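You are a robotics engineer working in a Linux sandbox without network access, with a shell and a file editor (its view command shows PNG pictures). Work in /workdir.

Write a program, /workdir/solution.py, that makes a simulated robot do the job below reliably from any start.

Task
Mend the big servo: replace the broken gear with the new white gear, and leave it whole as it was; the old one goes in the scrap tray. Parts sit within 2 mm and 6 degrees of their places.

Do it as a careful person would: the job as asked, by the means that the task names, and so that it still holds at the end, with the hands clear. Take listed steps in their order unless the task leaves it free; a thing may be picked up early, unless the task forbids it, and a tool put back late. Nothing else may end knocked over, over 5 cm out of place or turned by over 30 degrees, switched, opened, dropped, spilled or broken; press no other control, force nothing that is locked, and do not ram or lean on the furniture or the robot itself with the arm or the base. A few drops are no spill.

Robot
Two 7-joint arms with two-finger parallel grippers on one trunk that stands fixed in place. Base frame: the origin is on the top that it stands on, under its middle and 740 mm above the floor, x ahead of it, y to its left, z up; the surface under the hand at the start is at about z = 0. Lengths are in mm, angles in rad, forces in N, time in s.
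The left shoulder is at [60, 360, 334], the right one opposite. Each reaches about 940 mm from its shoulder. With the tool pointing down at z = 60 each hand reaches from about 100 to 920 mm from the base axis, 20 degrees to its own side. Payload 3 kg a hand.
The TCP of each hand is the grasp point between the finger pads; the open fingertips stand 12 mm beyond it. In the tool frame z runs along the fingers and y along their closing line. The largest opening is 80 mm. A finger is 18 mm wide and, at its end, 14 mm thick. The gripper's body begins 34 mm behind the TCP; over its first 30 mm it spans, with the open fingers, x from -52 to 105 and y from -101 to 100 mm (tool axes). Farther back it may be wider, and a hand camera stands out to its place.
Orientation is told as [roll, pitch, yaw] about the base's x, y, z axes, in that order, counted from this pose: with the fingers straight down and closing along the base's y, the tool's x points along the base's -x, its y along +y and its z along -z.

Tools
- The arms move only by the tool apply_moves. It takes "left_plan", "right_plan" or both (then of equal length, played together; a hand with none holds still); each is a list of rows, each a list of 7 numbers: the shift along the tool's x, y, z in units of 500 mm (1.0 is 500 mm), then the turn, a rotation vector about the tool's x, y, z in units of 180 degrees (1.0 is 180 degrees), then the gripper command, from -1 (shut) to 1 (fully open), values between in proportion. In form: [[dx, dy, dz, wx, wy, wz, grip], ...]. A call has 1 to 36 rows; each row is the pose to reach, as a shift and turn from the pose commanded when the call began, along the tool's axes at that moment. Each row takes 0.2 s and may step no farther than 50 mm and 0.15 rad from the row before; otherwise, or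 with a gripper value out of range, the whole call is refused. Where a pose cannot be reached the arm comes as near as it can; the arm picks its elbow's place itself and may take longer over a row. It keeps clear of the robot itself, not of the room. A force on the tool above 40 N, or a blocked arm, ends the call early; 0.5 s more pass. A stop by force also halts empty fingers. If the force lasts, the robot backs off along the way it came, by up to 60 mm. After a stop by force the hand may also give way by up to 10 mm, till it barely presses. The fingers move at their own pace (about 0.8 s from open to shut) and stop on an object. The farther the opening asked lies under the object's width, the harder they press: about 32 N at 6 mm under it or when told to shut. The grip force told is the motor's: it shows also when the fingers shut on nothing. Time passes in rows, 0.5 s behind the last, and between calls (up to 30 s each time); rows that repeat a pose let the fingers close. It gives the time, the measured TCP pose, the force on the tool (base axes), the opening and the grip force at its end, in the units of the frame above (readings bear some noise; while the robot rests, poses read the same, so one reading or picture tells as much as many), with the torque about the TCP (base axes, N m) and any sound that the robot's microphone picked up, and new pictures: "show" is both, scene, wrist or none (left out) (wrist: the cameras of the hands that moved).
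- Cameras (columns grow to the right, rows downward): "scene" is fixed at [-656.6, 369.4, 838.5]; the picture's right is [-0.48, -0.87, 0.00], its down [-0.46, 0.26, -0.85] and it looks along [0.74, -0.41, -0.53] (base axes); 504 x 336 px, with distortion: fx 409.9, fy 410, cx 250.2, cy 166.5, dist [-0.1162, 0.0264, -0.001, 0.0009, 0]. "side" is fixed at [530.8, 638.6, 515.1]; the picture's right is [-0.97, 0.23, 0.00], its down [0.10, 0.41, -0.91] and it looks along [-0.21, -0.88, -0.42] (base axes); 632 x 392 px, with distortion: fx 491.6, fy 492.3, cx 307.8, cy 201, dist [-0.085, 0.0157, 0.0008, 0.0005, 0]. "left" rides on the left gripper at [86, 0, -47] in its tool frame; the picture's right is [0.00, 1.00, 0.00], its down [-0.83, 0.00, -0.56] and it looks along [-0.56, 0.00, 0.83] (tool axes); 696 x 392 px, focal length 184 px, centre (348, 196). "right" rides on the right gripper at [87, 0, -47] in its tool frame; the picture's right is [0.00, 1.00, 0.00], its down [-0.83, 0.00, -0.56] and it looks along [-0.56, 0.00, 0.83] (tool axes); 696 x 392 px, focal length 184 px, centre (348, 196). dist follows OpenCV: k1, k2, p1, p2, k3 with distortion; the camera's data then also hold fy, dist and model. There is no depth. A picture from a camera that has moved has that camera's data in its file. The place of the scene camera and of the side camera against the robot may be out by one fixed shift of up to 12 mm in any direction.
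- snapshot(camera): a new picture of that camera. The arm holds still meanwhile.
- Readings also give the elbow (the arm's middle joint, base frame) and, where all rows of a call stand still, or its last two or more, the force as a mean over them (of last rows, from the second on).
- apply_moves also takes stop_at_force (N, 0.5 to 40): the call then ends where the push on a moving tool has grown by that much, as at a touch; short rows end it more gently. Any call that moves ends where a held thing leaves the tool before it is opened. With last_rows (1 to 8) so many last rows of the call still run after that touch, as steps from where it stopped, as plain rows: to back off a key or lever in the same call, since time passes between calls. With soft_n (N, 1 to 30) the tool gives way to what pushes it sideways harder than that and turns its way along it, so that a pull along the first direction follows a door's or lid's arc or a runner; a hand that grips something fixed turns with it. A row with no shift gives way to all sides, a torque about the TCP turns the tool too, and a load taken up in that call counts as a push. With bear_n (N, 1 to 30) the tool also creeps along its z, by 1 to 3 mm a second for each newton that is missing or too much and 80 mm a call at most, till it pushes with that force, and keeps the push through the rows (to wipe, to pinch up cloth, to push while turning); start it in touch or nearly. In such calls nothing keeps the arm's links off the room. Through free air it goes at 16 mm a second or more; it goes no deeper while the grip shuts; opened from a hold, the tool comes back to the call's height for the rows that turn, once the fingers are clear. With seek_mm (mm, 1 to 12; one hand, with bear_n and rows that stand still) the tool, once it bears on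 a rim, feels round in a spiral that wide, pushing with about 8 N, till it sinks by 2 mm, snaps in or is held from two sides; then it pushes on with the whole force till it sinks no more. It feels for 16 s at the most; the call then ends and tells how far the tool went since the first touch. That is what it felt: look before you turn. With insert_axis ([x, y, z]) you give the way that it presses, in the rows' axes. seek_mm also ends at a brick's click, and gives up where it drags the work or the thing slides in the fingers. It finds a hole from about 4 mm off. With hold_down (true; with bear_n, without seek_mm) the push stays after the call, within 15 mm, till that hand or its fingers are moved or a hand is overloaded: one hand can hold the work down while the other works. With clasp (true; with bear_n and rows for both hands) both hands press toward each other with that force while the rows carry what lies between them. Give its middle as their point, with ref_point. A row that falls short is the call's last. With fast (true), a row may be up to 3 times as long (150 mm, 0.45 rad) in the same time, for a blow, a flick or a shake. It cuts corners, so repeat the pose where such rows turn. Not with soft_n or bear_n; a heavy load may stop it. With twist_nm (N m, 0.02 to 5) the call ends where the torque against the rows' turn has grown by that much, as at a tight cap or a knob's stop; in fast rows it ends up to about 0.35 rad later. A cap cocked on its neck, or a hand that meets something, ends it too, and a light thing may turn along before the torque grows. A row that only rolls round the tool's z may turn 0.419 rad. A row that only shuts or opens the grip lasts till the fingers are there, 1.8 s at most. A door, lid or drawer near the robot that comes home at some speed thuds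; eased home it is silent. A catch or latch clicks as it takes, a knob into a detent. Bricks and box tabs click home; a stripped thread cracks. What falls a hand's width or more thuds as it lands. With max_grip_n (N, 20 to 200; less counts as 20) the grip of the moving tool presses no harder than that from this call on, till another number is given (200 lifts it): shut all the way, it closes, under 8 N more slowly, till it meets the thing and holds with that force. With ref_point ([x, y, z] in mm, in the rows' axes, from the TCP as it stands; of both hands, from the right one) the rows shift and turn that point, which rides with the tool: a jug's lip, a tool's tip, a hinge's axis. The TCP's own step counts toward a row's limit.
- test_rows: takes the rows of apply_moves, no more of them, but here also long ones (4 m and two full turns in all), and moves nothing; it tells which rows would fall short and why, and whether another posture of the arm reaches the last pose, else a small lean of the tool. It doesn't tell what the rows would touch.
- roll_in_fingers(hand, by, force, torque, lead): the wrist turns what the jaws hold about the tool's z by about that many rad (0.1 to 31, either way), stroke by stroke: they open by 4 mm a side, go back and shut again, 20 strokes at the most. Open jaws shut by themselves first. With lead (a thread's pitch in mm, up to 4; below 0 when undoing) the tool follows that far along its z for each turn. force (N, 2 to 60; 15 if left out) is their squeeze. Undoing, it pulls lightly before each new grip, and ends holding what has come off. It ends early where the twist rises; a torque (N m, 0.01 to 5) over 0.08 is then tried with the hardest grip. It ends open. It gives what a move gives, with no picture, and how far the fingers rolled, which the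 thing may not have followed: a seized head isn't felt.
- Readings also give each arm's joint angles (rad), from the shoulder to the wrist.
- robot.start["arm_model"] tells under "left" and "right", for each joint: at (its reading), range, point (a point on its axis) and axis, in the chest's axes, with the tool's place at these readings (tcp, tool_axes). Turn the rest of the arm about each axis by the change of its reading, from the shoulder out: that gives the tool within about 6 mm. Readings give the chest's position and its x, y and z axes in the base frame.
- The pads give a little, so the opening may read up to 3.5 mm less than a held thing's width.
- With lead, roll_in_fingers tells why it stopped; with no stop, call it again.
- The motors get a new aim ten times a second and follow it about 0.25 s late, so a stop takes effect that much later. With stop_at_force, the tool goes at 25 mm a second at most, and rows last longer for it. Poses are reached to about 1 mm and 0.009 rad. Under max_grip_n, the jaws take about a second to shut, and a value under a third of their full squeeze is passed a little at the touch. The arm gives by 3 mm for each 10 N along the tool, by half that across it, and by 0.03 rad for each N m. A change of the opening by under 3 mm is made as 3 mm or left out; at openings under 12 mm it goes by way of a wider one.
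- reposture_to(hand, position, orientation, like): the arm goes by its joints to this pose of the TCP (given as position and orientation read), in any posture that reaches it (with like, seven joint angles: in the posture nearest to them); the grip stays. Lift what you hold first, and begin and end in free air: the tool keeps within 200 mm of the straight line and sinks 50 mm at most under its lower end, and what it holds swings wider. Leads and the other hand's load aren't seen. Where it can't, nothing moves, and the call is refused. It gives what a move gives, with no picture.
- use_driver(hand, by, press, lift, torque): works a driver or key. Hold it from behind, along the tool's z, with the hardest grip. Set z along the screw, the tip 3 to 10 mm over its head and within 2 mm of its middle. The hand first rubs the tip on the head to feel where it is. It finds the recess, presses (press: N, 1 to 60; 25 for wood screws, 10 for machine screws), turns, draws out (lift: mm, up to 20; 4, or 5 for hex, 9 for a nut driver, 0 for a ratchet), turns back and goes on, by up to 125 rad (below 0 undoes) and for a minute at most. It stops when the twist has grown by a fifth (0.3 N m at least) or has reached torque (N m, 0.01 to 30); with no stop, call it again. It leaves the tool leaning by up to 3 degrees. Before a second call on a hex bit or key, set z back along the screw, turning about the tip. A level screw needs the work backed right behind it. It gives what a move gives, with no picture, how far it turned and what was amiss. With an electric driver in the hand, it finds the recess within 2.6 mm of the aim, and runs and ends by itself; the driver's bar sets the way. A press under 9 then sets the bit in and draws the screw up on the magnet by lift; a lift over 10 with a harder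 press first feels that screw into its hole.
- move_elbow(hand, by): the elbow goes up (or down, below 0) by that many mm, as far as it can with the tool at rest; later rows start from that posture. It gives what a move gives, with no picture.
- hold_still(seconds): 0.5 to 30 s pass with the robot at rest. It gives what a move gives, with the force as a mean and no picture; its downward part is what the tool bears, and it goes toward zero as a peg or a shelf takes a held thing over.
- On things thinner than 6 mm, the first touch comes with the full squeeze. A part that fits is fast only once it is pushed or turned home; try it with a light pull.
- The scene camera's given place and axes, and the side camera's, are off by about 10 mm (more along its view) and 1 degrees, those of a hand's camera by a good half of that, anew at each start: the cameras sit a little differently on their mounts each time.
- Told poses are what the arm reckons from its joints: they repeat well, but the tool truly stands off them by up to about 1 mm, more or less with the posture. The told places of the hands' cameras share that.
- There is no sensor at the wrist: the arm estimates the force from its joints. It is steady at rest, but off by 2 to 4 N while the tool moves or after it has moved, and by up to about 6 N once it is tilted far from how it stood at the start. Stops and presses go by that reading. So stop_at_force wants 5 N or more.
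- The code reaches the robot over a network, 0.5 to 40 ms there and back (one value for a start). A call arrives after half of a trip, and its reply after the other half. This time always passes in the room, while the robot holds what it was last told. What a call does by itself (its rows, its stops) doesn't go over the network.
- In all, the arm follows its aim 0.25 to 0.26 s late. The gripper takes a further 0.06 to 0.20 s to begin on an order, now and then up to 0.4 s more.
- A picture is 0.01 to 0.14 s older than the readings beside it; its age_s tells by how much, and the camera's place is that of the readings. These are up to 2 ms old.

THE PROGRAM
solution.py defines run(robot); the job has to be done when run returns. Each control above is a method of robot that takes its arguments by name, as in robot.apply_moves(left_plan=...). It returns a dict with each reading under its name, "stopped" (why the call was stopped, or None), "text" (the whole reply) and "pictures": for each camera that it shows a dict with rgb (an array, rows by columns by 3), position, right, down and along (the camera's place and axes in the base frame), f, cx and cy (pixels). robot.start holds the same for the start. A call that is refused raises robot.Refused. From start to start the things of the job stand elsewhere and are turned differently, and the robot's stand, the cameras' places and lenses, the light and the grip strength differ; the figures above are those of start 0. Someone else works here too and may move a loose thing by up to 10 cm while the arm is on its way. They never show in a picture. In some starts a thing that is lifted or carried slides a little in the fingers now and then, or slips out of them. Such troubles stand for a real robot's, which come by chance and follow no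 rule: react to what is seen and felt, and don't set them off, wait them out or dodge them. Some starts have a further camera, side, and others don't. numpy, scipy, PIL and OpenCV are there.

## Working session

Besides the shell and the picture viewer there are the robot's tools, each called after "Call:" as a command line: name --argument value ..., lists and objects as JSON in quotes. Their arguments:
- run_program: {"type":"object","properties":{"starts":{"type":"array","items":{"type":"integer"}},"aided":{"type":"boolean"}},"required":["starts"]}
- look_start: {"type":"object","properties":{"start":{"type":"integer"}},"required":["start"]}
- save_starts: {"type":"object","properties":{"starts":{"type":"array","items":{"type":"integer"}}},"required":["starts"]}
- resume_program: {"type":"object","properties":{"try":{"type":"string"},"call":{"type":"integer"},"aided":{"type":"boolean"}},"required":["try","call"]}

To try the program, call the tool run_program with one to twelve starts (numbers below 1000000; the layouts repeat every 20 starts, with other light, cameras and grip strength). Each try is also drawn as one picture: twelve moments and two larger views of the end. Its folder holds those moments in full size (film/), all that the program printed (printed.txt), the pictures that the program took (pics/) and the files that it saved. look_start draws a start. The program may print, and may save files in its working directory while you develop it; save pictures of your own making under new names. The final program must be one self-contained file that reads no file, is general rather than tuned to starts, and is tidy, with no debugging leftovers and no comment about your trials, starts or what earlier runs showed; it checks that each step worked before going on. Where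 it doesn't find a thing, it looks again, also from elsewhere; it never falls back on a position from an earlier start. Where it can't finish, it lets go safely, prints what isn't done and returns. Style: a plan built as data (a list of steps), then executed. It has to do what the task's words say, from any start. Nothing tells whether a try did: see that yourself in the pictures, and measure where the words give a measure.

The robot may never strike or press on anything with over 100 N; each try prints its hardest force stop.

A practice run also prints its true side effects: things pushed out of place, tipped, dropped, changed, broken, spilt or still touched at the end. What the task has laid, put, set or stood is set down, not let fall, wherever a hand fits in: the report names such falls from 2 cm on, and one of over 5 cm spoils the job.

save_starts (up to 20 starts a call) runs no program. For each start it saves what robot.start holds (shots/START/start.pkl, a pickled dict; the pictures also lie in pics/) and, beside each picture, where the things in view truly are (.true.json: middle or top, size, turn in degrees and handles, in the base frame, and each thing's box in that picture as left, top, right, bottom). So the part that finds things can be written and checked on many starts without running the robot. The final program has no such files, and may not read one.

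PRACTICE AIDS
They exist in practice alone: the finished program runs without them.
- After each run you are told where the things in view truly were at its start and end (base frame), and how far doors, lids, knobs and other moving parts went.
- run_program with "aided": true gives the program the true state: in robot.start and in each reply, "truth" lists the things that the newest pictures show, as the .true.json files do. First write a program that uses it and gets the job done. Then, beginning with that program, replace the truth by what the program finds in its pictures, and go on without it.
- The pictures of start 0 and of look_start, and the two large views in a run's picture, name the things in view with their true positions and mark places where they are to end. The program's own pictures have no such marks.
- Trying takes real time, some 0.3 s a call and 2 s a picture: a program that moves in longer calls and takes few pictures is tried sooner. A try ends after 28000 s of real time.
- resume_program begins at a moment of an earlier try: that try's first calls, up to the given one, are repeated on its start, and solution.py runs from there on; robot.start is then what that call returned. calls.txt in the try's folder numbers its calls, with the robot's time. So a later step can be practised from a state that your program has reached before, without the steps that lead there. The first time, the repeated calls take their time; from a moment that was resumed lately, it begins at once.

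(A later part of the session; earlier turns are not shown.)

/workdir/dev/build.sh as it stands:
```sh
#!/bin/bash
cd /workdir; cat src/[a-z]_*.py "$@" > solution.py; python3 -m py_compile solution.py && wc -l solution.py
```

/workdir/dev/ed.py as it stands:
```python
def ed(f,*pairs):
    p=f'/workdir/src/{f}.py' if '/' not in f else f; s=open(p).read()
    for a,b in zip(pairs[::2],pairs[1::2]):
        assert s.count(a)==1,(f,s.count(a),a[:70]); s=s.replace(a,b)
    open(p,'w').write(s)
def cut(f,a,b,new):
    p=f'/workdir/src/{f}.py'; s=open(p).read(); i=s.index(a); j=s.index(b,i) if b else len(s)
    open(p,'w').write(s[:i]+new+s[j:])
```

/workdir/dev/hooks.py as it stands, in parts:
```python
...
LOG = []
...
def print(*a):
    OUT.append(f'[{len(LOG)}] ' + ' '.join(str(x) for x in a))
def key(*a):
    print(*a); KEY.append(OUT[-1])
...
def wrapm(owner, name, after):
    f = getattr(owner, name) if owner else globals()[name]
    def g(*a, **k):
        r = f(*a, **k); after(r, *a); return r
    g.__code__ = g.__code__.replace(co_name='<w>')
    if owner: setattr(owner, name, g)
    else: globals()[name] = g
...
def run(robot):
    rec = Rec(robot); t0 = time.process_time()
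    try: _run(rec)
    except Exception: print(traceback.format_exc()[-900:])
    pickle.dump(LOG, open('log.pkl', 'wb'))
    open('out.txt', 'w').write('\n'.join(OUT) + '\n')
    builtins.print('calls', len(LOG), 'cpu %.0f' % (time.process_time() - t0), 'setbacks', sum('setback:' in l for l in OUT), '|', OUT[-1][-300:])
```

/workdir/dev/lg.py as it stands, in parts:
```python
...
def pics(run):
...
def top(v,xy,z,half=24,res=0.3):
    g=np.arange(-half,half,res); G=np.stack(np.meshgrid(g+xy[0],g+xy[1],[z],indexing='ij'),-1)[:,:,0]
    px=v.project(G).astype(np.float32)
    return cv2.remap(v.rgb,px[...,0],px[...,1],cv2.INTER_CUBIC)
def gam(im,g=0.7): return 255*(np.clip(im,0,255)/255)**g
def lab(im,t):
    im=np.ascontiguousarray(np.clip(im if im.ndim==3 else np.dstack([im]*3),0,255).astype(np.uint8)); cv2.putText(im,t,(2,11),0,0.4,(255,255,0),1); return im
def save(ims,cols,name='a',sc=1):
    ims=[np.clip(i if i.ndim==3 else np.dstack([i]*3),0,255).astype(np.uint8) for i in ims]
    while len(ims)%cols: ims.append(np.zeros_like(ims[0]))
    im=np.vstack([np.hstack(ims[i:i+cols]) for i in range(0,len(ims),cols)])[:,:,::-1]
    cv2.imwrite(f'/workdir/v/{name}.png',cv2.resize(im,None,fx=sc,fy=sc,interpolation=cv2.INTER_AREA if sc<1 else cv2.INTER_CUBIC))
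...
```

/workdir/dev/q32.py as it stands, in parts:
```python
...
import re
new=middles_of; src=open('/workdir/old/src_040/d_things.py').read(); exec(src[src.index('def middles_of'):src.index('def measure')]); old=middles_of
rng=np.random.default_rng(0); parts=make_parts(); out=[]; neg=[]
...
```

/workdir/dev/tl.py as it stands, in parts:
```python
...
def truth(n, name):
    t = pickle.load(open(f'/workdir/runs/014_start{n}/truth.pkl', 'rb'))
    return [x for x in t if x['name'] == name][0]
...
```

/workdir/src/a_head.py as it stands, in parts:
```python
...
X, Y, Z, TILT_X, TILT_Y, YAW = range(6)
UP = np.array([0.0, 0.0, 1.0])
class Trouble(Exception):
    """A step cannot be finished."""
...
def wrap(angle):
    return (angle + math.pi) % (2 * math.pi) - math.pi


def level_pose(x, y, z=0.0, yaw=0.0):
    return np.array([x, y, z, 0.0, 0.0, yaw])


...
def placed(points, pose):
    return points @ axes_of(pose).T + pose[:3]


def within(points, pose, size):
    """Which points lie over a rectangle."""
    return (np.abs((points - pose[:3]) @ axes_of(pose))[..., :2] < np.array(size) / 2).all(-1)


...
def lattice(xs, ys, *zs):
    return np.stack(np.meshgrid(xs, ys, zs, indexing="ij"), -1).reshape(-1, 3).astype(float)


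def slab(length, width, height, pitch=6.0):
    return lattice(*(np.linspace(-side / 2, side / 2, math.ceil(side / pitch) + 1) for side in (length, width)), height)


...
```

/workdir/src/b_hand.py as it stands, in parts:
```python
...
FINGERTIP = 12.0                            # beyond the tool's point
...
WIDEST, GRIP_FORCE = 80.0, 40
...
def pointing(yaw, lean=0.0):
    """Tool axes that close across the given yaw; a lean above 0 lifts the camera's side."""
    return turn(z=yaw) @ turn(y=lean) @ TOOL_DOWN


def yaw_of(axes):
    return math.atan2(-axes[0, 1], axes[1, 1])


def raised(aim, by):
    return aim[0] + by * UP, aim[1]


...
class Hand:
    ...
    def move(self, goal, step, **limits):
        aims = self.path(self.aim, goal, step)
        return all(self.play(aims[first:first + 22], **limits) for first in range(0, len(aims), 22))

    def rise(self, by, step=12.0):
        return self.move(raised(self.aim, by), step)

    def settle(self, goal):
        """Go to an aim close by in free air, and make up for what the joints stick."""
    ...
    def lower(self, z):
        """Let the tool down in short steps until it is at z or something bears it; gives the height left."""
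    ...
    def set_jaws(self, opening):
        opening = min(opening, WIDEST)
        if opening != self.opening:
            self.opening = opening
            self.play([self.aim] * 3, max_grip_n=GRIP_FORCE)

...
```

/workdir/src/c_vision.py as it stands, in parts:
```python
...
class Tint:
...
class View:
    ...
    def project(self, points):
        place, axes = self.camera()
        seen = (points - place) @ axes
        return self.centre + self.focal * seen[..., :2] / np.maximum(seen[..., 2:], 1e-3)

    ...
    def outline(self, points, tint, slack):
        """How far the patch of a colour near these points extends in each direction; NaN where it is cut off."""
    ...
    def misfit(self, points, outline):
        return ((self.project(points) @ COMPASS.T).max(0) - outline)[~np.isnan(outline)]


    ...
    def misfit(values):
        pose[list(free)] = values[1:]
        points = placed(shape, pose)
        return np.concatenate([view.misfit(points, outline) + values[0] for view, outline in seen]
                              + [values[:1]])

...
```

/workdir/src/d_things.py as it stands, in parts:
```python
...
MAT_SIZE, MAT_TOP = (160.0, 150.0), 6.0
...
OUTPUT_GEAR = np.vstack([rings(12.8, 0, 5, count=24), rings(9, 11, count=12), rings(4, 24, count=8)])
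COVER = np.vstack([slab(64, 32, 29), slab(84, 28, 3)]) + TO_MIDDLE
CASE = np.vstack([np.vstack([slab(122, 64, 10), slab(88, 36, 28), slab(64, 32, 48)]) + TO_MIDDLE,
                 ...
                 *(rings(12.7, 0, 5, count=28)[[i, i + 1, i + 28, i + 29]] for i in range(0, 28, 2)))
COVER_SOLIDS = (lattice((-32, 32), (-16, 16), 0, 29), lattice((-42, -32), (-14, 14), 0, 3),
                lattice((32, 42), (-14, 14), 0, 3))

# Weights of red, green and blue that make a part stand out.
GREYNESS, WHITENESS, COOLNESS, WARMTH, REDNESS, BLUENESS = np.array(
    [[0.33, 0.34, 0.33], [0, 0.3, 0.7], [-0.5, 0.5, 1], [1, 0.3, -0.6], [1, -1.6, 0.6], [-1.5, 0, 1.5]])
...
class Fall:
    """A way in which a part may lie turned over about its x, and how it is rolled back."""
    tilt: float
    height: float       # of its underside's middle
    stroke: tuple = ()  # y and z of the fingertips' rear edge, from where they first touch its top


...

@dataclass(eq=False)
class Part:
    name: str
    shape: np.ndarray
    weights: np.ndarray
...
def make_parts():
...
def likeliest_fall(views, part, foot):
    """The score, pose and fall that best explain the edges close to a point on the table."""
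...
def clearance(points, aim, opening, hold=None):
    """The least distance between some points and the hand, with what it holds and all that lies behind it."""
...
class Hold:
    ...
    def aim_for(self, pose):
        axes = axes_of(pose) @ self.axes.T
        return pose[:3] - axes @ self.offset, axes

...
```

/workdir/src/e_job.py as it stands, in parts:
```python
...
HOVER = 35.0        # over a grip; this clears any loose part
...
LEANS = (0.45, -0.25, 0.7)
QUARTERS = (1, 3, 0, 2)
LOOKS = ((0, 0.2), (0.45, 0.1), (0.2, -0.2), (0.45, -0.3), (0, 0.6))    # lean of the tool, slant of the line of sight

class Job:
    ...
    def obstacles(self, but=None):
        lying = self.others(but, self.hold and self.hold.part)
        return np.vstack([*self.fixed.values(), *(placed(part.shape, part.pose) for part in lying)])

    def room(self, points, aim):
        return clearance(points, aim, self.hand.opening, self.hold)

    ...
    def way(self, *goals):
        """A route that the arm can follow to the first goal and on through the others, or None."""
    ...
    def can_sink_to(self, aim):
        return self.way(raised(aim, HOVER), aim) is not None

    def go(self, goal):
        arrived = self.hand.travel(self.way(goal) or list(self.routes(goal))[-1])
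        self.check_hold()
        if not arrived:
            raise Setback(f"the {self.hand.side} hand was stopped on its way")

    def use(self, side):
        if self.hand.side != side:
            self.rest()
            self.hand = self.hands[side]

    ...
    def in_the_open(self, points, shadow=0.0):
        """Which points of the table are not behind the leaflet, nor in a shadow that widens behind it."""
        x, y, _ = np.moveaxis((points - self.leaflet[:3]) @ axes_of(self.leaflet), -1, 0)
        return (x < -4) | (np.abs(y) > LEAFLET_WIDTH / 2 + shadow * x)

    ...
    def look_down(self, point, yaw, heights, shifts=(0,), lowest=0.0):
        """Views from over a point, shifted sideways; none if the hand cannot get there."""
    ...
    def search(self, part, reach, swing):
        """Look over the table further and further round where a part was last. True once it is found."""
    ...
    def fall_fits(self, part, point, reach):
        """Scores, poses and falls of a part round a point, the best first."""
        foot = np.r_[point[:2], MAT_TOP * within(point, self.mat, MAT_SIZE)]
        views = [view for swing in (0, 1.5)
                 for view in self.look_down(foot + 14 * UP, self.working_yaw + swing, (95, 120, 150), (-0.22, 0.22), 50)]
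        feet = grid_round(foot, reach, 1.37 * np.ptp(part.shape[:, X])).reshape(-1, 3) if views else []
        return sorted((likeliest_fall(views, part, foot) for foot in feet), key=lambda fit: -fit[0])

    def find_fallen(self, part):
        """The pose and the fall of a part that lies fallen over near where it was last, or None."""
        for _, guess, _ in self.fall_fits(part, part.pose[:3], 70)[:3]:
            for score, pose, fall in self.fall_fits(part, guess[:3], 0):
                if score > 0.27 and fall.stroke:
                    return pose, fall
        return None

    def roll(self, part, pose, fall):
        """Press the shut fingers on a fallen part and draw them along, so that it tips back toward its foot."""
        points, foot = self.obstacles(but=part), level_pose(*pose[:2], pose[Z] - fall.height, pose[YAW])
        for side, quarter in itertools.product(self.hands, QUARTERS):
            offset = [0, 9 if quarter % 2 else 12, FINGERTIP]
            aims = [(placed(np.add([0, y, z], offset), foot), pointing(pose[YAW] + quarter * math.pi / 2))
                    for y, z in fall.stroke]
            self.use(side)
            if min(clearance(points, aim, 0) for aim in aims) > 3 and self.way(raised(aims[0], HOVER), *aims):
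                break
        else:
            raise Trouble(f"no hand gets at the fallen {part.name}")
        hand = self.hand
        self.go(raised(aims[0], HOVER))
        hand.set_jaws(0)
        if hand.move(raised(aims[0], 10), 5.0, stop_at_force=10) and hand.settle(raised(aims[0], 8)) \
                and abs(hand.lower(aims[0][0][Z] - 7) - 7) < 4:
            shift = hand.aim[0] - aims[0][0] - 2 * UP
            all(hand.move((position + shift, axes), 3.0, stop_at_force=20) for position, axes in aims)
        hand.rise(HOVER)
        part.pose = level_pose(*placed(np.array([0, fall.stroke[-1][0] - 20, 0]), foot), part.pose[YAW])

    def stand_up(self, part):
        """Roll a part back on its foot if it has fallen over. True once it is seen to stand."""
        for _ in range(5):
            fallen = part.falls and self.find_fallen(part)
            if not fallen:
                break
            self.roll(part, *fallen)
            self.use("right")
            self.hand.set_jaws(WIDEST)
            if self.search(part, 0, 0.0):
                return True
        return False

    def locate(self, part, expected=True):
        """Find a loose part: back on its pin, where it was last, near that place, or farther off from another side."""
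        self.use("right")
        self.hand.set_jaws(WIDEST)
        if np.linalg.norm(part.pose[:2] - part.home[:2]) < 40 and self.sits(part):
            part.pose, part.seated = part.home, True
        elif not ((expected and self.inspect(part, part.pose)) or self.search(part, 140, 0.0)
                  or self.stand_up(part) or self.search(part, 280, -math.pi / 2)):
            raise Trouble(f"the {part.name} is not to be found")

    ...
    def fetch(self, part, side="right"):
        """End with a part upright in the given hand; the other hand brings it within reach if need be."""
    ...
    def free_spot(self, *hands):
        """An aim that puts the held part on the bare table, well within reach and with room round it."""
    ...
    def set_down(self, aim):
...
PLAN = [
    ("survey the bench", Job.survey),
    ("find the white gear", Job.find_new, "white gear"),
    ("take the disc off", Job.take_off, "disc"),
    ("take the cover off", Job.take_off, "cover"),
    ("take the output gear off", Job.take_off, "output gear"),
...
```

Call:
run_program --starts '[363,366,372,373,375,383,360,369]' --aided true

```text
start 363: the program ran to its end; ended at 263 s after 256 calls; force stops 0; side effects: none; picture: runs/055_start363/film.png
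truly, at the start (base frame, mm): white gear middle [257.0, 193.0, 11.0], turned -97.0 degrees; gear cover middle [253.0, 50.0, 63.0], turned -90.0 degrees; servo disc middle [253.0, 33.0, 84.0], turned -90.0 degrees; scrap tray top [229.0, -176.0, 4.0], turned -102.0 degrees; servo leaflet middle [535.0, 104.0, 133.0], turned -81.0 degrees; number three rib middle [454.0, 476.0, 18.0], turned -180.0 degrees; number six rib middle [487.0, 483.0, 18.0], turned -180.0 degrees; number eight rib middle [421.0, 487.0, 18.0], turned -180.0 degrees; number one rib middle [388.0, 472.0, 18.0], turned -180.0 degrees; number five rib middle [355.0, 481.0, 18.0], turned -180.0 degrees; number nine rib middle [322.0, 490.0, 18.0], turned -180.0 degrees
truly, at the end (base frame, mm): black gear middle [253.0, 52.0, 53.0], turned -90.0 degrees; white gear middle [257.0, 193.0, 11.0], turned -97.0 degrees; brass gear middle [253.0, 52.0, 63.0], turned -90.0 degrees; output gear middle [445.0, -82.0, 8.0], turned -171.0 degrees; gear cover middle [440.0, -280.0, 15.0], turned -90.0 degrees; servo disc middle [341.0, -81.0, 5.0], turned -90.0 degrees; broken gear middle [253.0, 33.0, 58.0], turned -90.0 degrees; scrap tray top [229.0, -176.0, 4.0], turned -102.0 degrees
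[158]   >> TOPPLED output gear [436. -79.  42.] 171 quarters (1, 3, 0, 2)
[176]   >> fits 70 [('0.24', 2.04, [448.0, -84.0, 8.0]), ('0.19', 0, [479.0, -65.0, 12.0]), ('0.18', 2.04, [474.0, -12.0, 8.0])] [([445.0, -82.0, 8.0], 117), ([446.0, -82.0, 9.0], 124)]
[184]   >> fits 0 [('0.27', 2.04, [444.0, -84.0, 8.0])] [([445.0, -82.0, 8.0], 117), ([446.0, -82.0, 9.0], 124)]
[186]   >> trouble no hand gets at the fallen output gear
calls 189 cpu 35 setbacks 1 | ets at the fallen output gear. Not done: take the output gear off; take the brass gear off; put the broken gear in the tray; put the white gear on; put the brass gear back; put the output gear back; put the cover back; put the disc back; see that the broken gear is still in the tray; clear the hands

start 366: the program ran to its end; ended at 171 s after 178 calls; force stops 0; side effects: none; picture: runs/055_start366/film.png
truly, at the start (base frame, mm): white gear middle [257.0, 199.0, 11.0], turned -99.0 degrees; gear cover middle [253.0, 50.0, 63.0], turned -90.0 degrees; servo disc middle [253.0, 33.0, 84.0], turned -90.0 degrees; scrap tray top [273.0, -93.0, 4.0], turned -106.0 degrees; servo leaflet middle [518.0, -78.0, 133.0], turned -71.0 degrees; number six rib middle [487.0, 483.0, 18.0], turned -180.0 degrees; number three rib middle [454.0, 476.0, 18.0], turned 180.0 degrees; number eight rib middle [421.0, 487.0, 18.0], turned -180.0 degrees; number one rib middle [388.0, 471.0, 18.0], turned 180.0 degrees; number five rib middle [355.0, 480.0, 18.0], turned -180.0 degrees; scrap tray middle [273.0, -93.0, 10.0], turned -106.0 degrees; number nine rib middle [322.0, 489.0, 18.0], turned -180.0 degrees; number two rib middle [289.0, 474.0, 18.0], turned -180.0 degrees
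truly, at the end (base frame, mm): white gear middle [257.0, 199.0, 11.0], turned -99.0 degrees; brass gear middle [253.0, 52.0, 63.0], turned -90.0 degrees; output gear middle [180.0, -40.0, 12.0], turned -119.0 degrees; gear cover middle [139.0, 121.0, 15.0], turned -62.0 degrees; servo disc middle [360.0, -160.0, 5.0], turned -147.0 degrees; broken gear middle [253.0, 33.0, 58.0], turned -90.0 degrees; scrap tray top [273.0, -93.0, 4.0], turned -106.0 degrees
[125]   >> no grip
calls 131 cpu 8 setbacks 0 | [125] Stopped: none. Not done: take the output gear off; take the brass gear off; put the broken gear in the tray; put the white gear on; put the brass gear back; put the output gear back; put the cover back; put the disc back; see that the broken gear is still in the tray; clear the hands

start 372: the program ran to its end; ended at 151 s after 157 calls; force stops 0; side effects: none; picture: runs/055_start372/film.png
truly, at the start (base frame, mm): white gear middle [304.0, 239.0, 15.0], turned -84.0 degrees; gear cover middle [253.0, 50.0, 63.0], turned -90.0 degrees; servo disc middle [253.0, 33.0, 84.0], turned -90.0 degrees; scrap tray top [337.0, -43.0, 4.0], turned -151.0 degrees; servo leaflet middle [537.0, 100.0, 133.0], turned -95.0 degrees; number six rib middle [487.0, 483.0, 18.0], turned -180.0 degrees; number three rib middle [454.0, 476.0, 18.0], turned 180.0 degrees; number eight rib middle [421.0, 487.0, 18.0], turned -180.0 degrees; number one rib middle [388.0, 471.0, 18.0], turned 180.0 degrees; number five rib middle [355.0, 480.0, 18.0], turned -180.0 degrees; number nine rib middle [322.0, 489.0, 18.0], turned -180.0 degrees; scrap tray middle [337.0, -43.0, 10.0], turned -151.0 degrees; number two rib middle [289.0, 474.0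, 18.0], turned -180.0 degrees
truly, at the end (base frame, mm): black gear middle [253.0, 52.0, 53.0], turned -90.0 degrees; white gear middle [304.0, 239.0, 15.0], turned -84.0 degrees; brass gear middle [253.0, 52.0, 63.0], turned -90.0 degrees; output gear middle [253.0, 33.0, 74.0], turned -91.0 degrees; ball bearing middle [253.0, 33.0, 70.0], turned -91.0 degrees; gear cover middle [140.0, 121.0, 15.0], turned -61.0 degrees; servo disc middle [440.0, -260.0, 5.0], turned -90.0 degrees; scrap tray top [337.0, -43.0, 4.0], turned -151.0 degrees
[108]   >> no grip
calls 116 cpu 8 setbacks 0 | ped: none. Not done: take the cover off; take the output gear off; take the brass gear off; put the broken gear in the tray; put the white gear on; put the brass gear back; put the output gear back; put the cover back; put the disc back; see that the broken gear is still in the tray; clear the hands

start 373: the program ran to its end; ended at 327 s after 284 calls; force stops 0; side effects: none; picture: runs/055_start373/film.png
truly, at the start (base frame, mm): white gear middle [233.0, 222.0, 15.0], turned -77.0 degrees; gear cover middle [253.0, 50.0, 63.0], turned -90.0 degrees; servo disc middle [253.0, 33.0, 84.0], turned -90.0 degrees; scrap tray top [188.0, -119.0, 4.0], turned -80.0 degrees; servo leaflet middle [534.0, 105.0, 133.0], turned -105.0 degrees; number six rib middle [487.0, 483.0, 18.0], turned -180.0 degrees; number three rib middle [454.0, 476.0, 18.0], turned -180.0 degrees; number eight rib middle [421.0, 487.0, 18.0], turned -180.0 degrees; number one rib middle [388.0, 472.0, 18.0], turned -180.0 degrees; number five rib middle [355.0, 481.0, 18.0], turned -180.0 degrees; number nine rib middle [322.0, 490.0, 18.0], turned -180.0 degrees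; scrap tray middle [188.0, -119.0, 10.0], turned -80.0 degrees
truly, at the end (base frame, mm): white gear middle [233.0, 222.0, 15.0], turned -77.0 degrees; brass gear middle [253.0, 52.0, 63.0], turned -90.0 degrees; output gear middle [409.0, -137.0, 8.0], turned -73.0 degrees; ball bearing middle [409.0, -135.0, 9.0], turned -76.0 degrees; gear cover middle [141.0, 120.0, 15.0], turned -62.0 degrees; servo disc middle [440.0, -240.0, 5.0], turned -90.0 degrees; broken gear middle [253.0, 33.0, 58.0], turned -90.0 degrees; scrap tray top [188.0, -119.0, 4.0], turned -80.0 degrees
[169]   >> TOPPLED output gear [ 410. -145.   42.] -95 quarters (1, 3, 0, 2)
[198]   >> fits 70 [('0.37', 2.04, [409.0, -137.0, 8.0]), ('0.25', 2.04, [416.0, -133.0, 8.0]), ('0.20', 2.04, [436.0, -56.0, 8.0])] [([409.0, -137.0, 8.0], 117), ([409.0, -135.0, 9.0], 123)]
[206]   >> fits 0 [('0.38', 2.04, [408.0, -137.0, 8.0])] [([409.0, -137.0, 8.0], 117), ([409.0, -135.0, 9.0], 123)]
[208]   >> trouble no hand gets at the fallen output gear
calls 211 cpu 41 setbacks 1 | ets at the fallen output gear. Not done: take the output gear off; take the brass gear off; put the broken gear in the tray; put the white gear on; put the brass gear back; put the output gear back; put the cover back; put the disc back; see that the broken gear is still in the tray; clear the hands

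start 375: the program ran to its end; ended at 139 s after 147 calls; force stops 0; side effects: none; picture: runs/055_start375/film.png
truly, at the start (base frame, mm): white gear middle [243.0, 225.0, 15.0], turned -57.0 degrees; gear cover middle [253.0, 50.0, 63.0], turned -90.0 degrees; servo disc middle [253.0, 33.0, 84.0], turned -90.0 degrees; scrap tray top [241.0, -187.0, 4.0], turned -91.0 degrees; servo leaflet middle [517.0, -39.0, 133.0], turned -101.0 degrees; number three rib middle [454.0, 476.0, 18.0], turned 180.0 degrees; number six rib middle [487.0, 483.0, 18.0], turned -180.0 degrees; number one rib middle [388.0, 471.0, 18.0], turned 180.0 degrees; number eight rib middle [421.0, 487.0, 18.0], turned -180.0 degrees; number five rib middle [355.0, 480.0, 18.0], turned -180.0 degrees
truly, at the end (base frame, mm): white gear middle [243.0, 225.0, 15.0], turned -57.0 degrees; brass gear middle [253.0, 52.0, 63.0], turned -90.0 degrees; output gear middle [253.0, 33.0, 74.0], turned -90.0 degrees; gear cover middle [140.0, 120.0, 15.0], turned -61.0 degrees; servo disc middle [300.0, -80.0, 5.0], turned -90.0 degrees; scrap tray top [241.0, -187.0, 4.0], turned -91.0 degrees
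[99]   >> no grip
calls 106 cpu 7 setbacks 0 | ped: none. Not done: take the cover off; take the output gear off; take the brass gear off; put the broken gear in the tray; put the white gear on; put the brass gear back; put the output gear back; put the cover back; put the disc back; see that the broken gear is still in the tray; clear the hands

start 383: the program ran to its end; ended at 338 s after 343 calls; force stops 0; side effects: none; picture: runs/055_start383/film.png
truly, at the start (base frame, mm): white gear middle [258.0, 193.0, 11.0], turned -97.0 degrees; gear cover middle [253.0, 50.0, 63.0], turned -90.0 degrees; servo disc middle [253.0, 33.0, 84.0], turned -90.0 degrees; scrap tray top [229.0, -176.0, 4.0], turned -102.0 degrees; servo leaflet middle [535.0, 104.0, 133.0], turned -81.0 degrees; number three rib middle [454.0, 476.0, 18.0], turned 180.0 degrees; number six rib middle [487.0, 483.0, 18.0], turned -180.0 degrees; number one rib middle [388.0, 471.0, 18.0], turned 180.0 degrees; number eight rib middle [421.0, 487.0, 18.0], turned -180.0 degrees; scrap tray middle [229.0, -176.0, 10.0], turned -102.0 degrees; number five rib middle [355.0, 480.0, 18.0], turned -180.0 degrees
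truly, at the end (base frame, mm): black gear middle [253.0, 52.0, 53.0], turned -90.0 degrees; white gear middle [258.0, 193.0, 11.0], turned -97.0 degrees; brass gear middle [253.0, 52.0, 63.0], turned -89.0 degrees; output gear middle [253.0, 33.0, 74.0], turned -90.0 degrees; ball bearing middle [253.0, 33.0, 70.0], turned -90.0 degrees; gear cover middle [398.0, -166.0, 15.0], turned -116.0 degrees; servo disc middle [340.0, -99.0, 5.0], turned -90.0 degrees; scrap tray top [229.0, -176.0, 4.0], turned -102.0 degrees
[125]   >> TOPPLED cover [ 444. -185.   65.] 156 quarters (0, 2, 1, 3)
[149]   >> fits 70 [('0.70', 0, [401.0, -167.0, 12.0]), ('0.22', 3.141592653589793, [453.0, -121.0, 17.0]), ('0.20', 3.141592653589793, [382.0, -235.0, 17.0])] [([402.0, -168.0, 16.0], 90)]
[157]   >> fits 0 [('0.64', 0, [402.0, -168.0, 12.0])] [([402.0, -168.0, 16.0], 90)]
[165]   >> fits 0 [('0.55', 1.5707963267948966, [397.0, -177.0, 16.0])] [([402.0, -168.0, 16.0], 90)]
[186]   >> rolled right [([398.0, -166.0, 15.0], 180)]
[197]   >> fits 70 [('0.40', 1.5707963267948966, [403.0, -170.0, 16.0]), ('0.35', 1.5707963267948966, [406.0, -158.0, 16.0]), ('0.19', 1.5707963267948966, [387.0, -190.0, 16.0])] [([398.0, -166.0, 15.0], 180)]
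[205]   >> fits 0 [('0.67', 0, [399.0, -169.0, 12.0])] [([398.0, -166.0, 15.0], 180)]
[213]   >> fits 0 [('0.78', 0, [391.0, -169.0, 12.0])] [([398.0, -166.0, 15.0], 180)]
[221]   >> fits 0 [('0.79', 0, [399.0, -154.0, 12.0])] [([398.0, -166.0, 15.0], 180)]
[229]   >> trouble the cover is not to be found
calls 233 cpu 69 setbacks 1 |  be found. Not done: take the cover off; take the output gear off; take the brass gear off; put the broken gear in the tray; put the white gear on; put the brass gear back; put the output gear back; put the cover back; put the disc back; see that the broken gear is still in the tray; clear the hands

start 360: the program ran to its end; ended at 180 s after 191 calls; force stops 0; side effects: none; picture: runs/055_start360/film.png
truly, at the start (base frame, mm): white gear middle [265.0, 83.0, 11.0], turned -77.0 degrees; gear cover middle [253.0, -50.0, 63.0], turned -90.0 degrees; servo disc middle [253.0, -67.0, 84.0], turned -90.0 degrees; scrap tray top [108.0, -111.0, 4.0], turned 113.0 degrees; servo leaflet middle [563.0, -43.0, 133.0], turned -73.0 degrees
truly, at the end (base frame, mm): black gear middle [253.0, -48.0, 53.0], turned -90.0 degrees; white gear middle [265.0, 83.0, 11.0], turned -77.0 degrees; brass gear middle [253.0, -48.0, 63.0], turned -90.0 degrees; output gear middle [253.0, -67.0, 74.0], turned -90.0 degrees; ball bearing middle [253.0, -67.0, 70.0], turned -90.0 degrees; gear cover middle [381.0, -240.0, 15.0], turned -90.0 degrees; servo disc middle [380.0, -140.0, 5.0], turned -90.0 degrees; broken gear middle [253.0, -67.0, 58.0], turned -90.0 degrees; scrap tray top [108.0, -111.0, 4.0], turned 113.0 degrees; number six rib middle [487.0, 383.0, 18.0], turned -180.0 degrees; number three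 rib middle [454.0, 376.0, 18.0], turned -180.0 degrees
[130]   >> no tipping aim
calls 142 cpu 9 setbacks 0 | [140]   let go (380.4 -256.8 0.8 | 0 0 90.0)

start 369: the program ran to its end; ended at 168 s after 180 calls; force stops 0; side effects: none; picture: runs/055_start369/film.png
truly, at the start (base frame, mm): white gear middle [255.0, 143.0, 15.0], turned -65.0 degrees; gear cover middle [203.0, 0.0, 63.0], turned -90.0 degrees; servo disc middle [203.0, -17.0, 84.0], turned -90.0 degrees; scrap tray top [148.0, -212.0, 4.0], turned -78.0 degrees; servo leaflet middle [460.0, -32.0, 133.0], turned -96.0 degrees; number six rib middle [437.0, 433.0, 18.0], turned -180.0 degrees; number three rib middle [404.0, 426.0, 18.0], turned -180.0 degrees
truly, at the end (base frame, mm): white gear middle [255.0, 143.0, 15.0], turned -65.0 degrees; brass gear middle [203.0, 2.0, 63.0], turned -90.0 degrees; gear cover middle [80.0, 181.0, 15.0], turned -90.0 degrees; servo disc middle [281.0, -100.0, 5.0], turned 178.0 degrees; scrap tray top [148.0, -212.0, 4.0], turned -78.0 degrees
[117]   >> no grip
calls 126 cpu 10 setbacks 0 | ped: none. Not done: take the cover off; take the output gear off; take the brass gear off; put the broken gear in the tray; put the white gear on; put the brass gear back; put the output gear back; put the cover back; put the disc back; see that the broken gear is still in the tray; clear the hands
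```

```bash
cd /workdir && cat > dev/q51.py <<'E'
exec(open('dev/lg.py').read())
V=[v for v in pics('055_start383') if 140<v.i<=157 or 188<v.i<=205]
ims=[]
for v in V[:16]:
    t=v.truth.get('gear cover'); 
    if not t: continue
    im=top(v,t['centre'][:2],16,half=60,res=0.6); ims.append(lab(gam(im),str(v.i)))
    px=v.project(np.array(t['centre'],float)).astype(int); 
    try: print(v.i, cv2.cvtColor(v.rgb[px[1]-2:px[1]+3,px[0]-2:px[0]+3].mean((0,1))[None,None].astype(np.float32),cv2.COLOR_RGB2HSV).round(2), end=' ')
    except Exception: pass
save(ims,6)
E
python3 dev/q51.py
```

```text
141 [[[214.84   0.76  42.85]]] 143 [[[217.62   0.75  52.85]]] 145 [[[220.69   0.62  63.53]]] 147 [[[218.73   0.66  53.79]]] 149 [[[221.69   0.54  65.54]]] 151 [[[215.52   0.72  40.94]]] 153 [[[215.6    0.68  42.53]]] 155 [[[216.34   0.7   54.58]]] 157 [[[214.89   0.74  50.15]]] 189 [[[227.8    0.8    8.98]]] 191 [[[224.4    0.88  10.5 ]]] 193 [[[225.94   0.79   9.67]]] 195 [[[224.21   0.83   9.97]]] 197 [[[229.34   0.87   8.39]]] 199 [[[221.38   0.56  12.39]]] 201 [[[222.31   0.42   9.68]]] 
```

View /workdir/v/a.png

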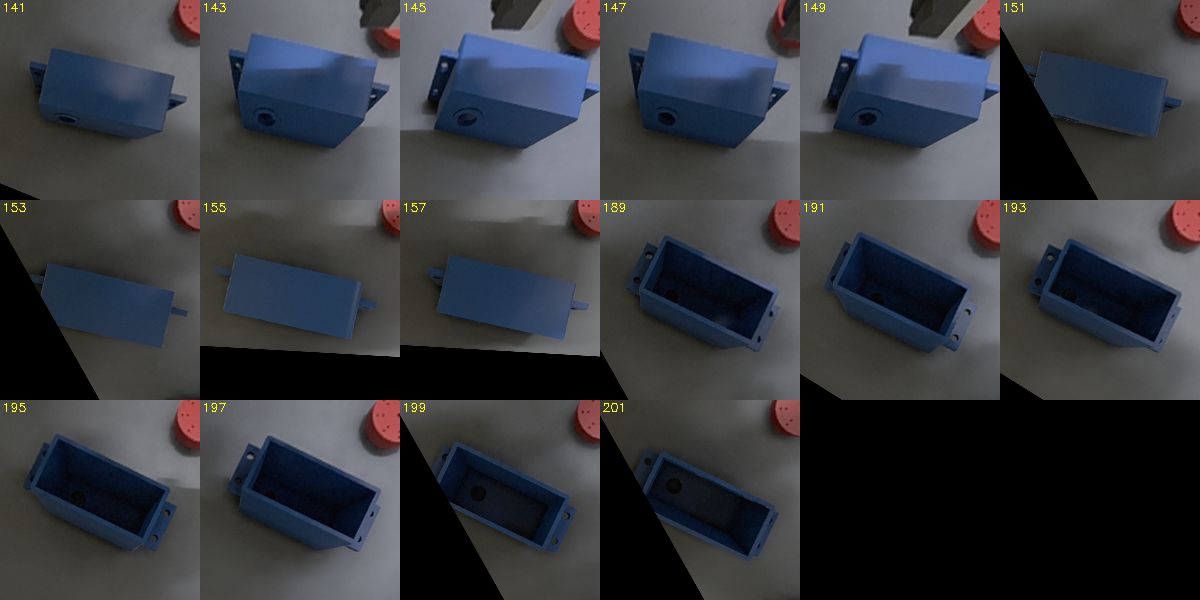

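```bash
cd /workdir && cat > dev/q52.py <<'E'
exec(open('dev/lg.py').read())
BLUE=Tint(219,22,0.35)
def solids(z0,z1,L,w): return (lattice((-32,32),(-16,16),0,29), lattice((-L,-32),(-w,w),z0,z1), lattice((32,L),(-w,w),z0,z1))
allV=list(pics('055_start383'))
for lo,hi,tilt,h in ((140,157,math.pi/2,16),(188,201,math.pi,29)):
    V=[v for v in allV if lo<v.i<=hi and 'gear cover' in v.truth]; t=V[0].truth['gear cover']; best=[]
    for yaw in np.radians(t['yaw']+np.array([0,180])):
        def mk(p): 
            pose=np.r_[p[0],p[1],h,tilt*math.cos(p[2]),tilt*math.sin(p[2]),p[2]]; return placed(np.vstack(solids(*p[3:7])),pose)
        p0=np.r_[t['centre'][:2],yaw,8,11,42,14,0]
        seen=[(v,v.outline(mk(p0),BLUE,40)) for v in V]; seen=[(v,o) for v,o in seen if o is not None]
        r=least_squares(lambda p:np.concatenate([v.misfit(mk(p),o)+p[7] for v,o in seen]),p0,loss='soft_l1',f_scale=0.4,x_scale='jac')
        print(len(seen),t['centre'],t['yaw'],r.x.round(1),np.abs(r.fun).mean().round(2))
E
python3 dev/q52.py
```

```text
9 [402.0, -168.0, 16.0] -103.0 [ 4.163e+02 -1.718e+02 -1.800e+00  2.080e+01  1.900e+01  4.210e+01
  1.370e+01 -4.000e-01] 0.5
9 [402.0, -168.0, 16.0] -103.0 [ 387.9 -165.3    1.3   10.2    8.3   42.1   13.8   -0.4] 0.52
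7 [398.0, -166.0, 15.0] -116.0 [ 398.2 -166.2   -2.     8.3   11.    42.2   13.8   -0.7] 0.46
7 [398.0, -166.0, 15.0] -116.0 [ 398.2 -166.2    1.1    8.3   11.    42.2   13.8   -0.7] 0.46
```

```bash
cd /workdir && python3 - <<'E'
exec(open('dev/ed.py').read())
ed('d_things', "slab(84, 28, 3)]", "slab(84, 28, 11)]")
cut('d_things', "COVER_SOLIDS = (", "\n# Weights of red", '''COVER_SOLIDS = (lattice((-32, 32), (-16, 16), 0, 29), lattice((-30, 30), (-14, 14), 0),
                lattice((-42, -32), (-14, 14), 8, 11), lattice((32, 42), (-14, 14), 8, 11))
''')
E
cat > dev/q53.py <<'E'
exec(open('dev/lg.py').read())
import dataclasses
P=make_parts(); c=P['cover']
def test(V,c,tag):
    t=[v.truth['gear cover'] for v in V if 'gear cover' in v.truth][0]; out=[]
    for f in c.falls:
        for sgn in ((0,) if f.tilt!=math.pi/2 else (0,)):
            s,pose,_=likeliest_fall(V,dataclasses.replace(c,falls=(f,)),np.r_[t['centre'][:2],0.]); out.append('%.2f'%s+str((placed(14.5*UP,pose)-t['centre']).round()[:2])+'%d'%np.degrees(pose[YAW]))
    print(tag,t['tilt'],t['yaw'],*out)
A=list(pics('055_start383'))
for w in ('BLUENESS','GREYNESS','COOLNESS'):
  for a,b in ((142,149),(150,157),(158,165),(190,197),(198,205)):
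    test([v for v in A if a<=v.i<=b],dataclasses.replace(c,weights=globals()[w]),f'{w} {a}')
E
time python3 dev/q53.py
```

```text
BLUENESS 142 90 -103.0 0.69[-3.  1.]255 0.77[-2.  0.]78 0.66[-2.  0.]255
BLUENESS 150 90 -103.0 0.60[ 0. -0.]255 0.74[-2.  0.]78 0.62[0. 0.]255
BLUENESS 158 90 -103.0 0.65[-3. -2.]78 0.74[-2.  0.]78 0.65[-2. -1.]255
BLUENESS 190 180 -116.0 0.71[-0. -0.]242 0.69[-1. -0.]65 0.81[-0. -0.]65
BLUENESS 198 180 -116.0 0.68[-1. -2.]242 0.56[ 2. -2.]242 0.74[ 0. -0.]65
GREYNESS 142 90 -103.0 0.44[-1. -0.]255 0.43[-0. -0.]78 0.40[-0. -0.]78
GREYNESS 150 90 -103.0 0.39[ 0. -1.]255 0.36[ 3. -2.]255 0.35[ 0. -1.]255
GREYNESS 158 90 -103.0 0.53[-1. -2.]78 0.51[ 3. -0.]255 0.51[-1. -1.]255
GREYNESS 190 180 -116.0 0.66[ 3. -2.]242 0.56[ 4. -4.]242 0.72[ 1. -1.]242
GREYNESS 198 180 -116.0 0.52[ 1. -2.]242 0.48[ 2. -6.]242 0.57[-0. -0.]242
COOLNESS 142 90 -103.0 0.56[-2.  1.]255 0.53[-1.  1.]78 0.50[-2.  1.]255
COOLNESS 150 90 -103.0 0.51[ 1. -1.]78 0.55[-3.  0.]78 0.49[0. 0.]255
COOLNESS 158 90 -103.0 0.39[-2. -3.]255 0.43[ 3. -1.]255 0.41[-1. -2.]255
COOLNESS 190 180 -116.0 0.58[ 3. -2.]242 0.52[ 0. -1.]65 0.62[ 1. -1.]242
COOLNESS 198 180 -116.0 0.59[-0. -2.]242 0.51[ 2. -4.]242 0.59[ 0. -1.]242
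real	1m7.753s
user	1m7.016s
sys	0m0.241s
```

```bash
cd /workdir && python3 - <<'E'
exec(open('dev/ed.py').read())
cut('d_things', "    stroke: tuple = ()", "\n\n@dataclass(eq=False)\nclass Part", '''    stroke: tuple = ()  # y and z of the fingertips, from where they first touch its top


OUTPUT_FALLS = Fall(0, 0), Fall(2.04, 13.5, ((-4, 24.5), (26, 24.5), (44, 24.5)))
COVER_FALLS = (Fall(0, 0), Fall(math.pi / 2, 16, ((2, 32), (15, 32.5), (26, 29), (33, 22.5), (54, 22.5))),
               Fall(math.pi, 29, ((18, 29), (29, 27.5), (37, 22.5), (43, 16), (64, 16))))
''')
cut('e_job', "    def find_fallen(", "    def locate(", '''    def roll(self, part, pose, fall):
        """Press the shut fingers on a fallen part and draw them along, so that it tips back toward its foot."""
        points, foot = self.obstacles(but=part), level_pose(*pose[:2], pose[Z] - fall.height, pose[YAW])
        stroke = placed(np.array([(0, y, z + FINGERTIP) for y, z in fall.stroke]), foot)
        for side, skew in itertools.product(self.hands, np.radians(ROLLING_SKEWS)):
            self.use(side)
            aims = [(point, pointing(pose[YAW] + skew)) for point in stroke]
            if min(clearance(points, aim, 0) for aim in aims) > 3 and self.way(raised(aims[0], HOVER), *aims):
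                break
        else:
            raise Trouble(f"no hand gets at the fallen {part.name}")
        hand = self.hand
        self.go(raised(aims[0], HOVER))
        hand.set_jaws(0)
        if hand.move(raised(aims[0], 10), 5.0, stop_at_force=10) and hand.settle(raised(aims[0], 8)) \\
                and abs(hand.lower(stroke[0, Z] - 7) - 7) < 4:
            shift = hand.aim[0] - stroke[0] - 2 * UP
            all(hand.move((point + shift, axes), 3.0, stop_at_force=20) for point, axes in aims)
        hand.rise(HOVER)
        part.pose = level_pose(*stroke[1, :2], yaw=part.pose[YAW])

    def stand_up(self, part):
        """Roll a part back on its foot if it has fallen over near where it was last. True once it is seen to stand."""
        for _ in range(5 if part.falls else 0):
            guesses = self.fall_fits(part, part.pose[:3], 70)[:3]
            fits = [fit for _, guess, _ in guesses for fit in self.fall_fits(part, guess[:3], 0)]
            score, pose, fall = max(fits, key=lambda fit: fit[0], default=(0, None, None))
            if score < 0.24 or not fall.stroke:
                break
            self.roll(part, pose, fall)
            self.use("right")
            self.hand.set_jaws(WIDEST)
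            if self.search(part, 0, 0.0):
                return True
        return False

''')
ed('e_job', "QUARTERS = (1, 3, 0, 2)\n", "ROLLING_SKEWS = (90, -90, 0, 180, 60, 120, -60, -120, 30, 150, -30, -150)   # degrees\n")
E
cat > dev/topple.py <<'E'

# ======== practice: knock the output gear or the cover over, several times ========
import random
_take_off = Job.take_off
BUSY = []
def both(j, n): return [(j.rec.truth[k]['centre'], j.rec.truth[k]['tilt']) for k in (('output gear', 'ball bearing') if n != 'cover' else ('gear cover',))]
def scatter(self, part, rnd):
    self.fetch(part); hand = self.hand
    pts = np.vstack([self.obstacles()]); size = np.ptp(part.shape[:, X]) / 2
    for k in range(3000):
        r, a = rnd.uniform(*RING), rnd.uniform(0, 6.28)
        spot = self.servo[:3] + [r * math.cos(a), r * math.sin(a) + 17, 0]
        pose = level_pose(*spot, rnd.uniform(0, 6.28)); pose[:3] = placed(np.array([-part.grip.along, 0, 0]), pose)
        p, ax = self.hold.aim_for(pose); aim = np.r_[p[:2], max(self.hold.height, 12.7)], ax
        if spot[X] > 90 and self.in_the_open(spot, 1.2) and not within(spot, self.mat, MAT_SIZE) and np.linalg.norm(pts[:, :2] - spot[:2], axis=1).min() > size + 25 and self.room(pts, aim) > 5 and self.can_sink_to(aim):
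            self.set_down(aim); self.locate(part); return
    self.set_down(self.free_spot()); self.locate(part)
def knock(self, part, rnd):
    mid = placed(np.array([part.grip.along, 0, 0]), part.pose); keep = part.pose.copy()
    for k in range(8):
        yaw = keep[YAW] + rnd.choice((0, math.pi)) if part.boxy else rnd.uniform(0, 6.28)
        pose = level_pose(*mid, yaw)
        try:
            _roll(self, part, pose, Fall(0, 0, ((18, 29), (31, 29.5), (42, 26), (49, 19.5), (70, 19.5)) if part.boxy else ((4, 24), (14, 25.5), (26, 24), (36, 19), (58, 19))))
        except Setback: raise
        except Trouble: continue
        if part.boxy and rnd.random() < 0.5:
            self.use('right'); self.hand.set_jaws(80); self.look_down(part.pose[:3], self.working_yaw, (150, 180))
            c = np.array(self.rec.truth['gear cover']['centre'], float) * [1, 1, 0]
            with contextlib.suppress(Trouble): _roll(self, part, level_pose(*placed(np.array([0, 14.5, 16]), level_pose(*c, yaw)), yaw), COVER_FALLS[1])
        break
    part.pose = level_pose(*mid[:2] + [rnd.uniform(-25, 25), rnd.uniform(-25, 25)], yaw=keep[YAW])
def take_off(self, name):
    rnd = random.Random(int(self.rec.start['pictures']['right']['rgb'].sum()) + len(LOG))
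    _take_off(self, name)
    part = self.parts[name]
    while EPISODES.get(name):
        EPISODES[name] -= 1
        scatter(self, part, rnd); knock(self, part, rnd); BUSY.append(1)
        try: self.locate(part); key('  >> STANDS', both(self, name))
        finally: BUSY.clear()
    if SHORT and name == 'output gear': PLAN[:] = []; raise Trouble('done')
_roll = Job.roll
def roll(self, part, pose, fall):
    b = both(self, part.name); c = placed((14.5 if part.boxy else 12) * UP, pose)
    try: _roll(self, part, pose, fall)
    except Trouble as t: key('  >> roll failed', t, b, 'rel', (c - self.servo[:3]).round()); raise
    key('  >> rolled', self.hand.side[0], '%.1f' % fall.tilt, 'skew %d' % math.degrees(wrap(yaw_of(self.hand.axes) - pose[YAW])), 'was', [x[1] for x in b], 'err', (c - b[0][0]).round()[:2], 'rel', (c - self.servo[:3]).round()[:2])
Job.roll = roll
wrapm(Job, 'fall_fits', lambda r, j, p, pt, reach: print('  fits', reach, [('%.2f' % s, round(f.tilt, 1), placed(12 * UP, q).round().tolist()) for s, q, f in r[:1 + 2 * (reach > 0)]], both(j, p.name)))
_search = Job.search
Job.search = lambda self, part, reach, swing: _search(self, part, 0 if QUICK and BUSY else reach, swing)
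for i, s in enumerate(PLAN):
    if s[1] is _take_off: PLAN[i] = (s[0], take_off, *s[2:])
_run2 = run
def run(robot):
    _run2(robot); builtins.print(*KEY, sep='\n')
SHORT, QUICK, RING, EPISODES = True, True, (80, 200), {'cover': 2, 'output gear': 3}
E
sed -i 's/OUT\[-1\]\[-300:\]/OUT[-1][:110]/' dev/hooks.py; dev/build.sh dev/hooks.py dev/topple.py
```

```text
1626 solution.py
```

Call:
run_program --starts '[360,369,385,377]' --aided true

```text
start 360: the program ran to its end; ended at 690 s after 709 calls; force stops 1, the hardest at 40 N; side effects: none; picture: runs/056_start360/film.png
truly, at the start (base frame, mm): white gear middle [265.0, 83.0, 11.0], turned -77.0 degrees; gear cover middle [253.0, -50.0, 63.0], turned -90.0 degrees; servo disc middle [253.0, -67.0, 84.0], turned -90.0 degrees; scrap tray top [108.0, -111.0, 4.0], turned 113.0 degrees; servo leaflet middle [563.0, -43.0, 133.0], turned -73.0 degrees
truly, at the end (base frame, mm): black gear middle [253.0, -48.0, 53.0], turned -90.0 degrees; white gear middle [265.0, 83.0, 11.0], turned -77.0 degrees; brass gear middle [253.0, -48.0, 63.0], turned -90.0 degrees; output gear middle [253.0, -67.0, 74.0], turned -90.0 degrees; ball bearing middle [253.0, -67.0, 70.0], turned -90.0 degrees; gear cover middle [380.0, -294.0, 16.0], turned -144.0 degrees; servo disc middle [380.0, -140.0, 5.0], turned -90.0 degrees; broken gear middle [253.0, -67.0, 58.0], turned -90.0 degrees; scrap tray top [108.0, -111.0, 4.0], turned 113.0 degrees; number six rib middle [487.0, 383.0, 18.0], turned -180.0 degrees; number three rib middle [454.0, 376.0, 18.0], turned -180.0 degrees
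calls 501 cpu 151 setbacks 0 | [497] Stopped: the cover is not to be found. Not done: take the cover off; take the output gear off; take the 
[259]   >> rolled r 3.1 skew 90 was [180] err [-0.  0.] rel [ 109. -202.]
[316]   >> rolled r 1.6 skew 90 was [90] err [4. 1.] rel [ 128. -222.]
[374]   >> rolled r 1.6 skew 90 was [90] err [ 1. -2.] rel [ 126. -226.]
[431]   >> rolled r 1.6 skew 89 was [90] err [ 1. -2.] rel [ 128. -228.]
[491]   >> rolled r 1.6 skew 90 was [90] err [-1. -0.] rel [ 126. -227.]

start 369: the program ran to its end; ended at 768 s after 793 calls; force stops 0; side effects: none; picture: runs/056_start369/film.png
truly, at the start (base frame, mm): white gear middle [255.0, 143.0, 15.0], turned -65.0 degrees; gear cover middle [203.0, 0.0, 63.0], turned -90.0 degrees; servo disc middle [203.0, -17.0, 84.0], turned -90.0 degrees; scrap tray top [148.0, -212.0, 4.0], turned -78.0 degrees; servo leaflet middle [460.0, -32.0, 133.0], turned -96.0 degrees; number six rib middle [437.0, 433.0, 18.0], turned -180.0 degrees; number three rib middle [404.0, 426.0, 18.0], turned -180.0 degrees
truly, at the end (base frame, mm): white gear middle [255.0, 143.0, 15.0], turned -65.0 degrees; brass gear middle [203.0, 2.0, 63.0], turned -90.0 degrees; gear cover middle [95.0, 92.0, 16.0], turned 19.0 degrees; servo disc middle [281.0, -100.0, 5.0], turned 179.0 degrees; scrap tray top [148.0, -212.0, 4.0], turned -78.0 degrees
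calls 519 cpu 153 setbacks 0 | [512] Stopped: the cover is not to be found. Not done: take the cover off; take the output gear off; take the 
[273]   >> rolled r 1.6 skew 60 was [180] err [ 7. -5.] rel [-90.  77.]
[330]   >> rolled r 1.6 skew 89 was [90] err [0. 2.] rel [-106.  112.]
[386]   >> rolled r 1.6 skew 90 was [90] err [2. 3.] rel [-104.  111.]
[446]   >> rolled r 1.6 skew 90 was [90] err [2. 2.] rel [-105.  112.]
[507]   >> rolled r 1.6 skew 90 was [90] err [-1.  2.] rel [-108.  110.]

start 385: the program ran to its end; ended at 290 s after 315 calls; force stops 0; side effects: none; picture: runs/056_start385/film.png
truly, at the start (base frame, mm): white gear middle [228.0, 162.0, 11.0], turned -97.0 degrees; gear cover middle [253.0, 0.0, 63.0], turned -90.0 degrees; servo disc middle [253.0, -17.0, 84.0], turned -90.0 degrees; scrap tray top [173.0, -208.0, 4.0], turned -80.0 degrees; servo leaflet middle [531.0, -56.0, 133.0], turned -104.0 degrees
truly, at the end (base frame, mm): white gear middle [228.0, 162.0, 11.0], turned -97.0 degrees; brass gear middle [253.0, 2.0, 63.0], turned -90.0 degrees; output gear middle [253.0, -17.0, 74.0], turned -90.0 degrees; ball bearing middle [253.0, -17.0, 70.0], turned -90.0 degrees; gear cover middle [170.0, 100.0, 15.0], turned -64.0 degrees; servo disc middle [320.0, -120.0, 5.0], turned -90.0 degrees; scrap tray top [173.0, -208.0, 4.0], turned -80.0 degrees; number six rib middle [487.0, 433.0, 18.0], turned -180.0 degrees
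calls 225 cpu 36 setbacks 0 | [222] Stopped: no hand gets at the fallen cover. Not done: take the cover off; take the output gear off; take 
[222]   >> roll failed no hand gets at the fallen cover [([170.0, 100.0, 15.0], 180)] rel [-83. 117.  15.]

start 377: the program ran to its end; ended at 412 s after 434 calls; force stops 0; side effects: none; picture: runs/056_start377/film.png
truly, at the start (base frame, mm): white gear middle [280.0, 169.0, 11.0], turned -78.0 degrees; gear cover middle [203.0, 0.0, 63.0], turned -90.0 degrees; servo disc middle [203.0, -17.0, 84.0], turned -90.0 degrees; scrap tray top [192.0, -244.0, 4.0], turned -52.0 degrees; servo leaflet middle [471.0, -92.0, 133.0], turned -99.0 degrees
truly, at the end (base frame, mm): white gear middle [280.0, 169.0, 11.0], turned -78.0 degrees; brass gear middle [203.0, 2.0, 63.0], turned -90.0 degrees; output gear middle [203.0, -17.0, 74.0], turned -90.0 degrees; gear cover middle [288.0, -152.0, 15.0], turned -125.0 degrees; servo disc middle [380.0, 260.0, 5.0], turned -45.0 degrees; scrap tray top [192.0, -244.0, 4.0], turned -52.0 degrees
calls 320 cpu 40 setbacks 1 | [317] Stopped: no hand gets at the fallen cover. Not done: take the cover off; take the output gear off; take 
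[317]   >> roll failed no hand gets at the fallen cover [([288.0, -152.0, 15.0], 180)] rel [  85. -135.   15.]
```

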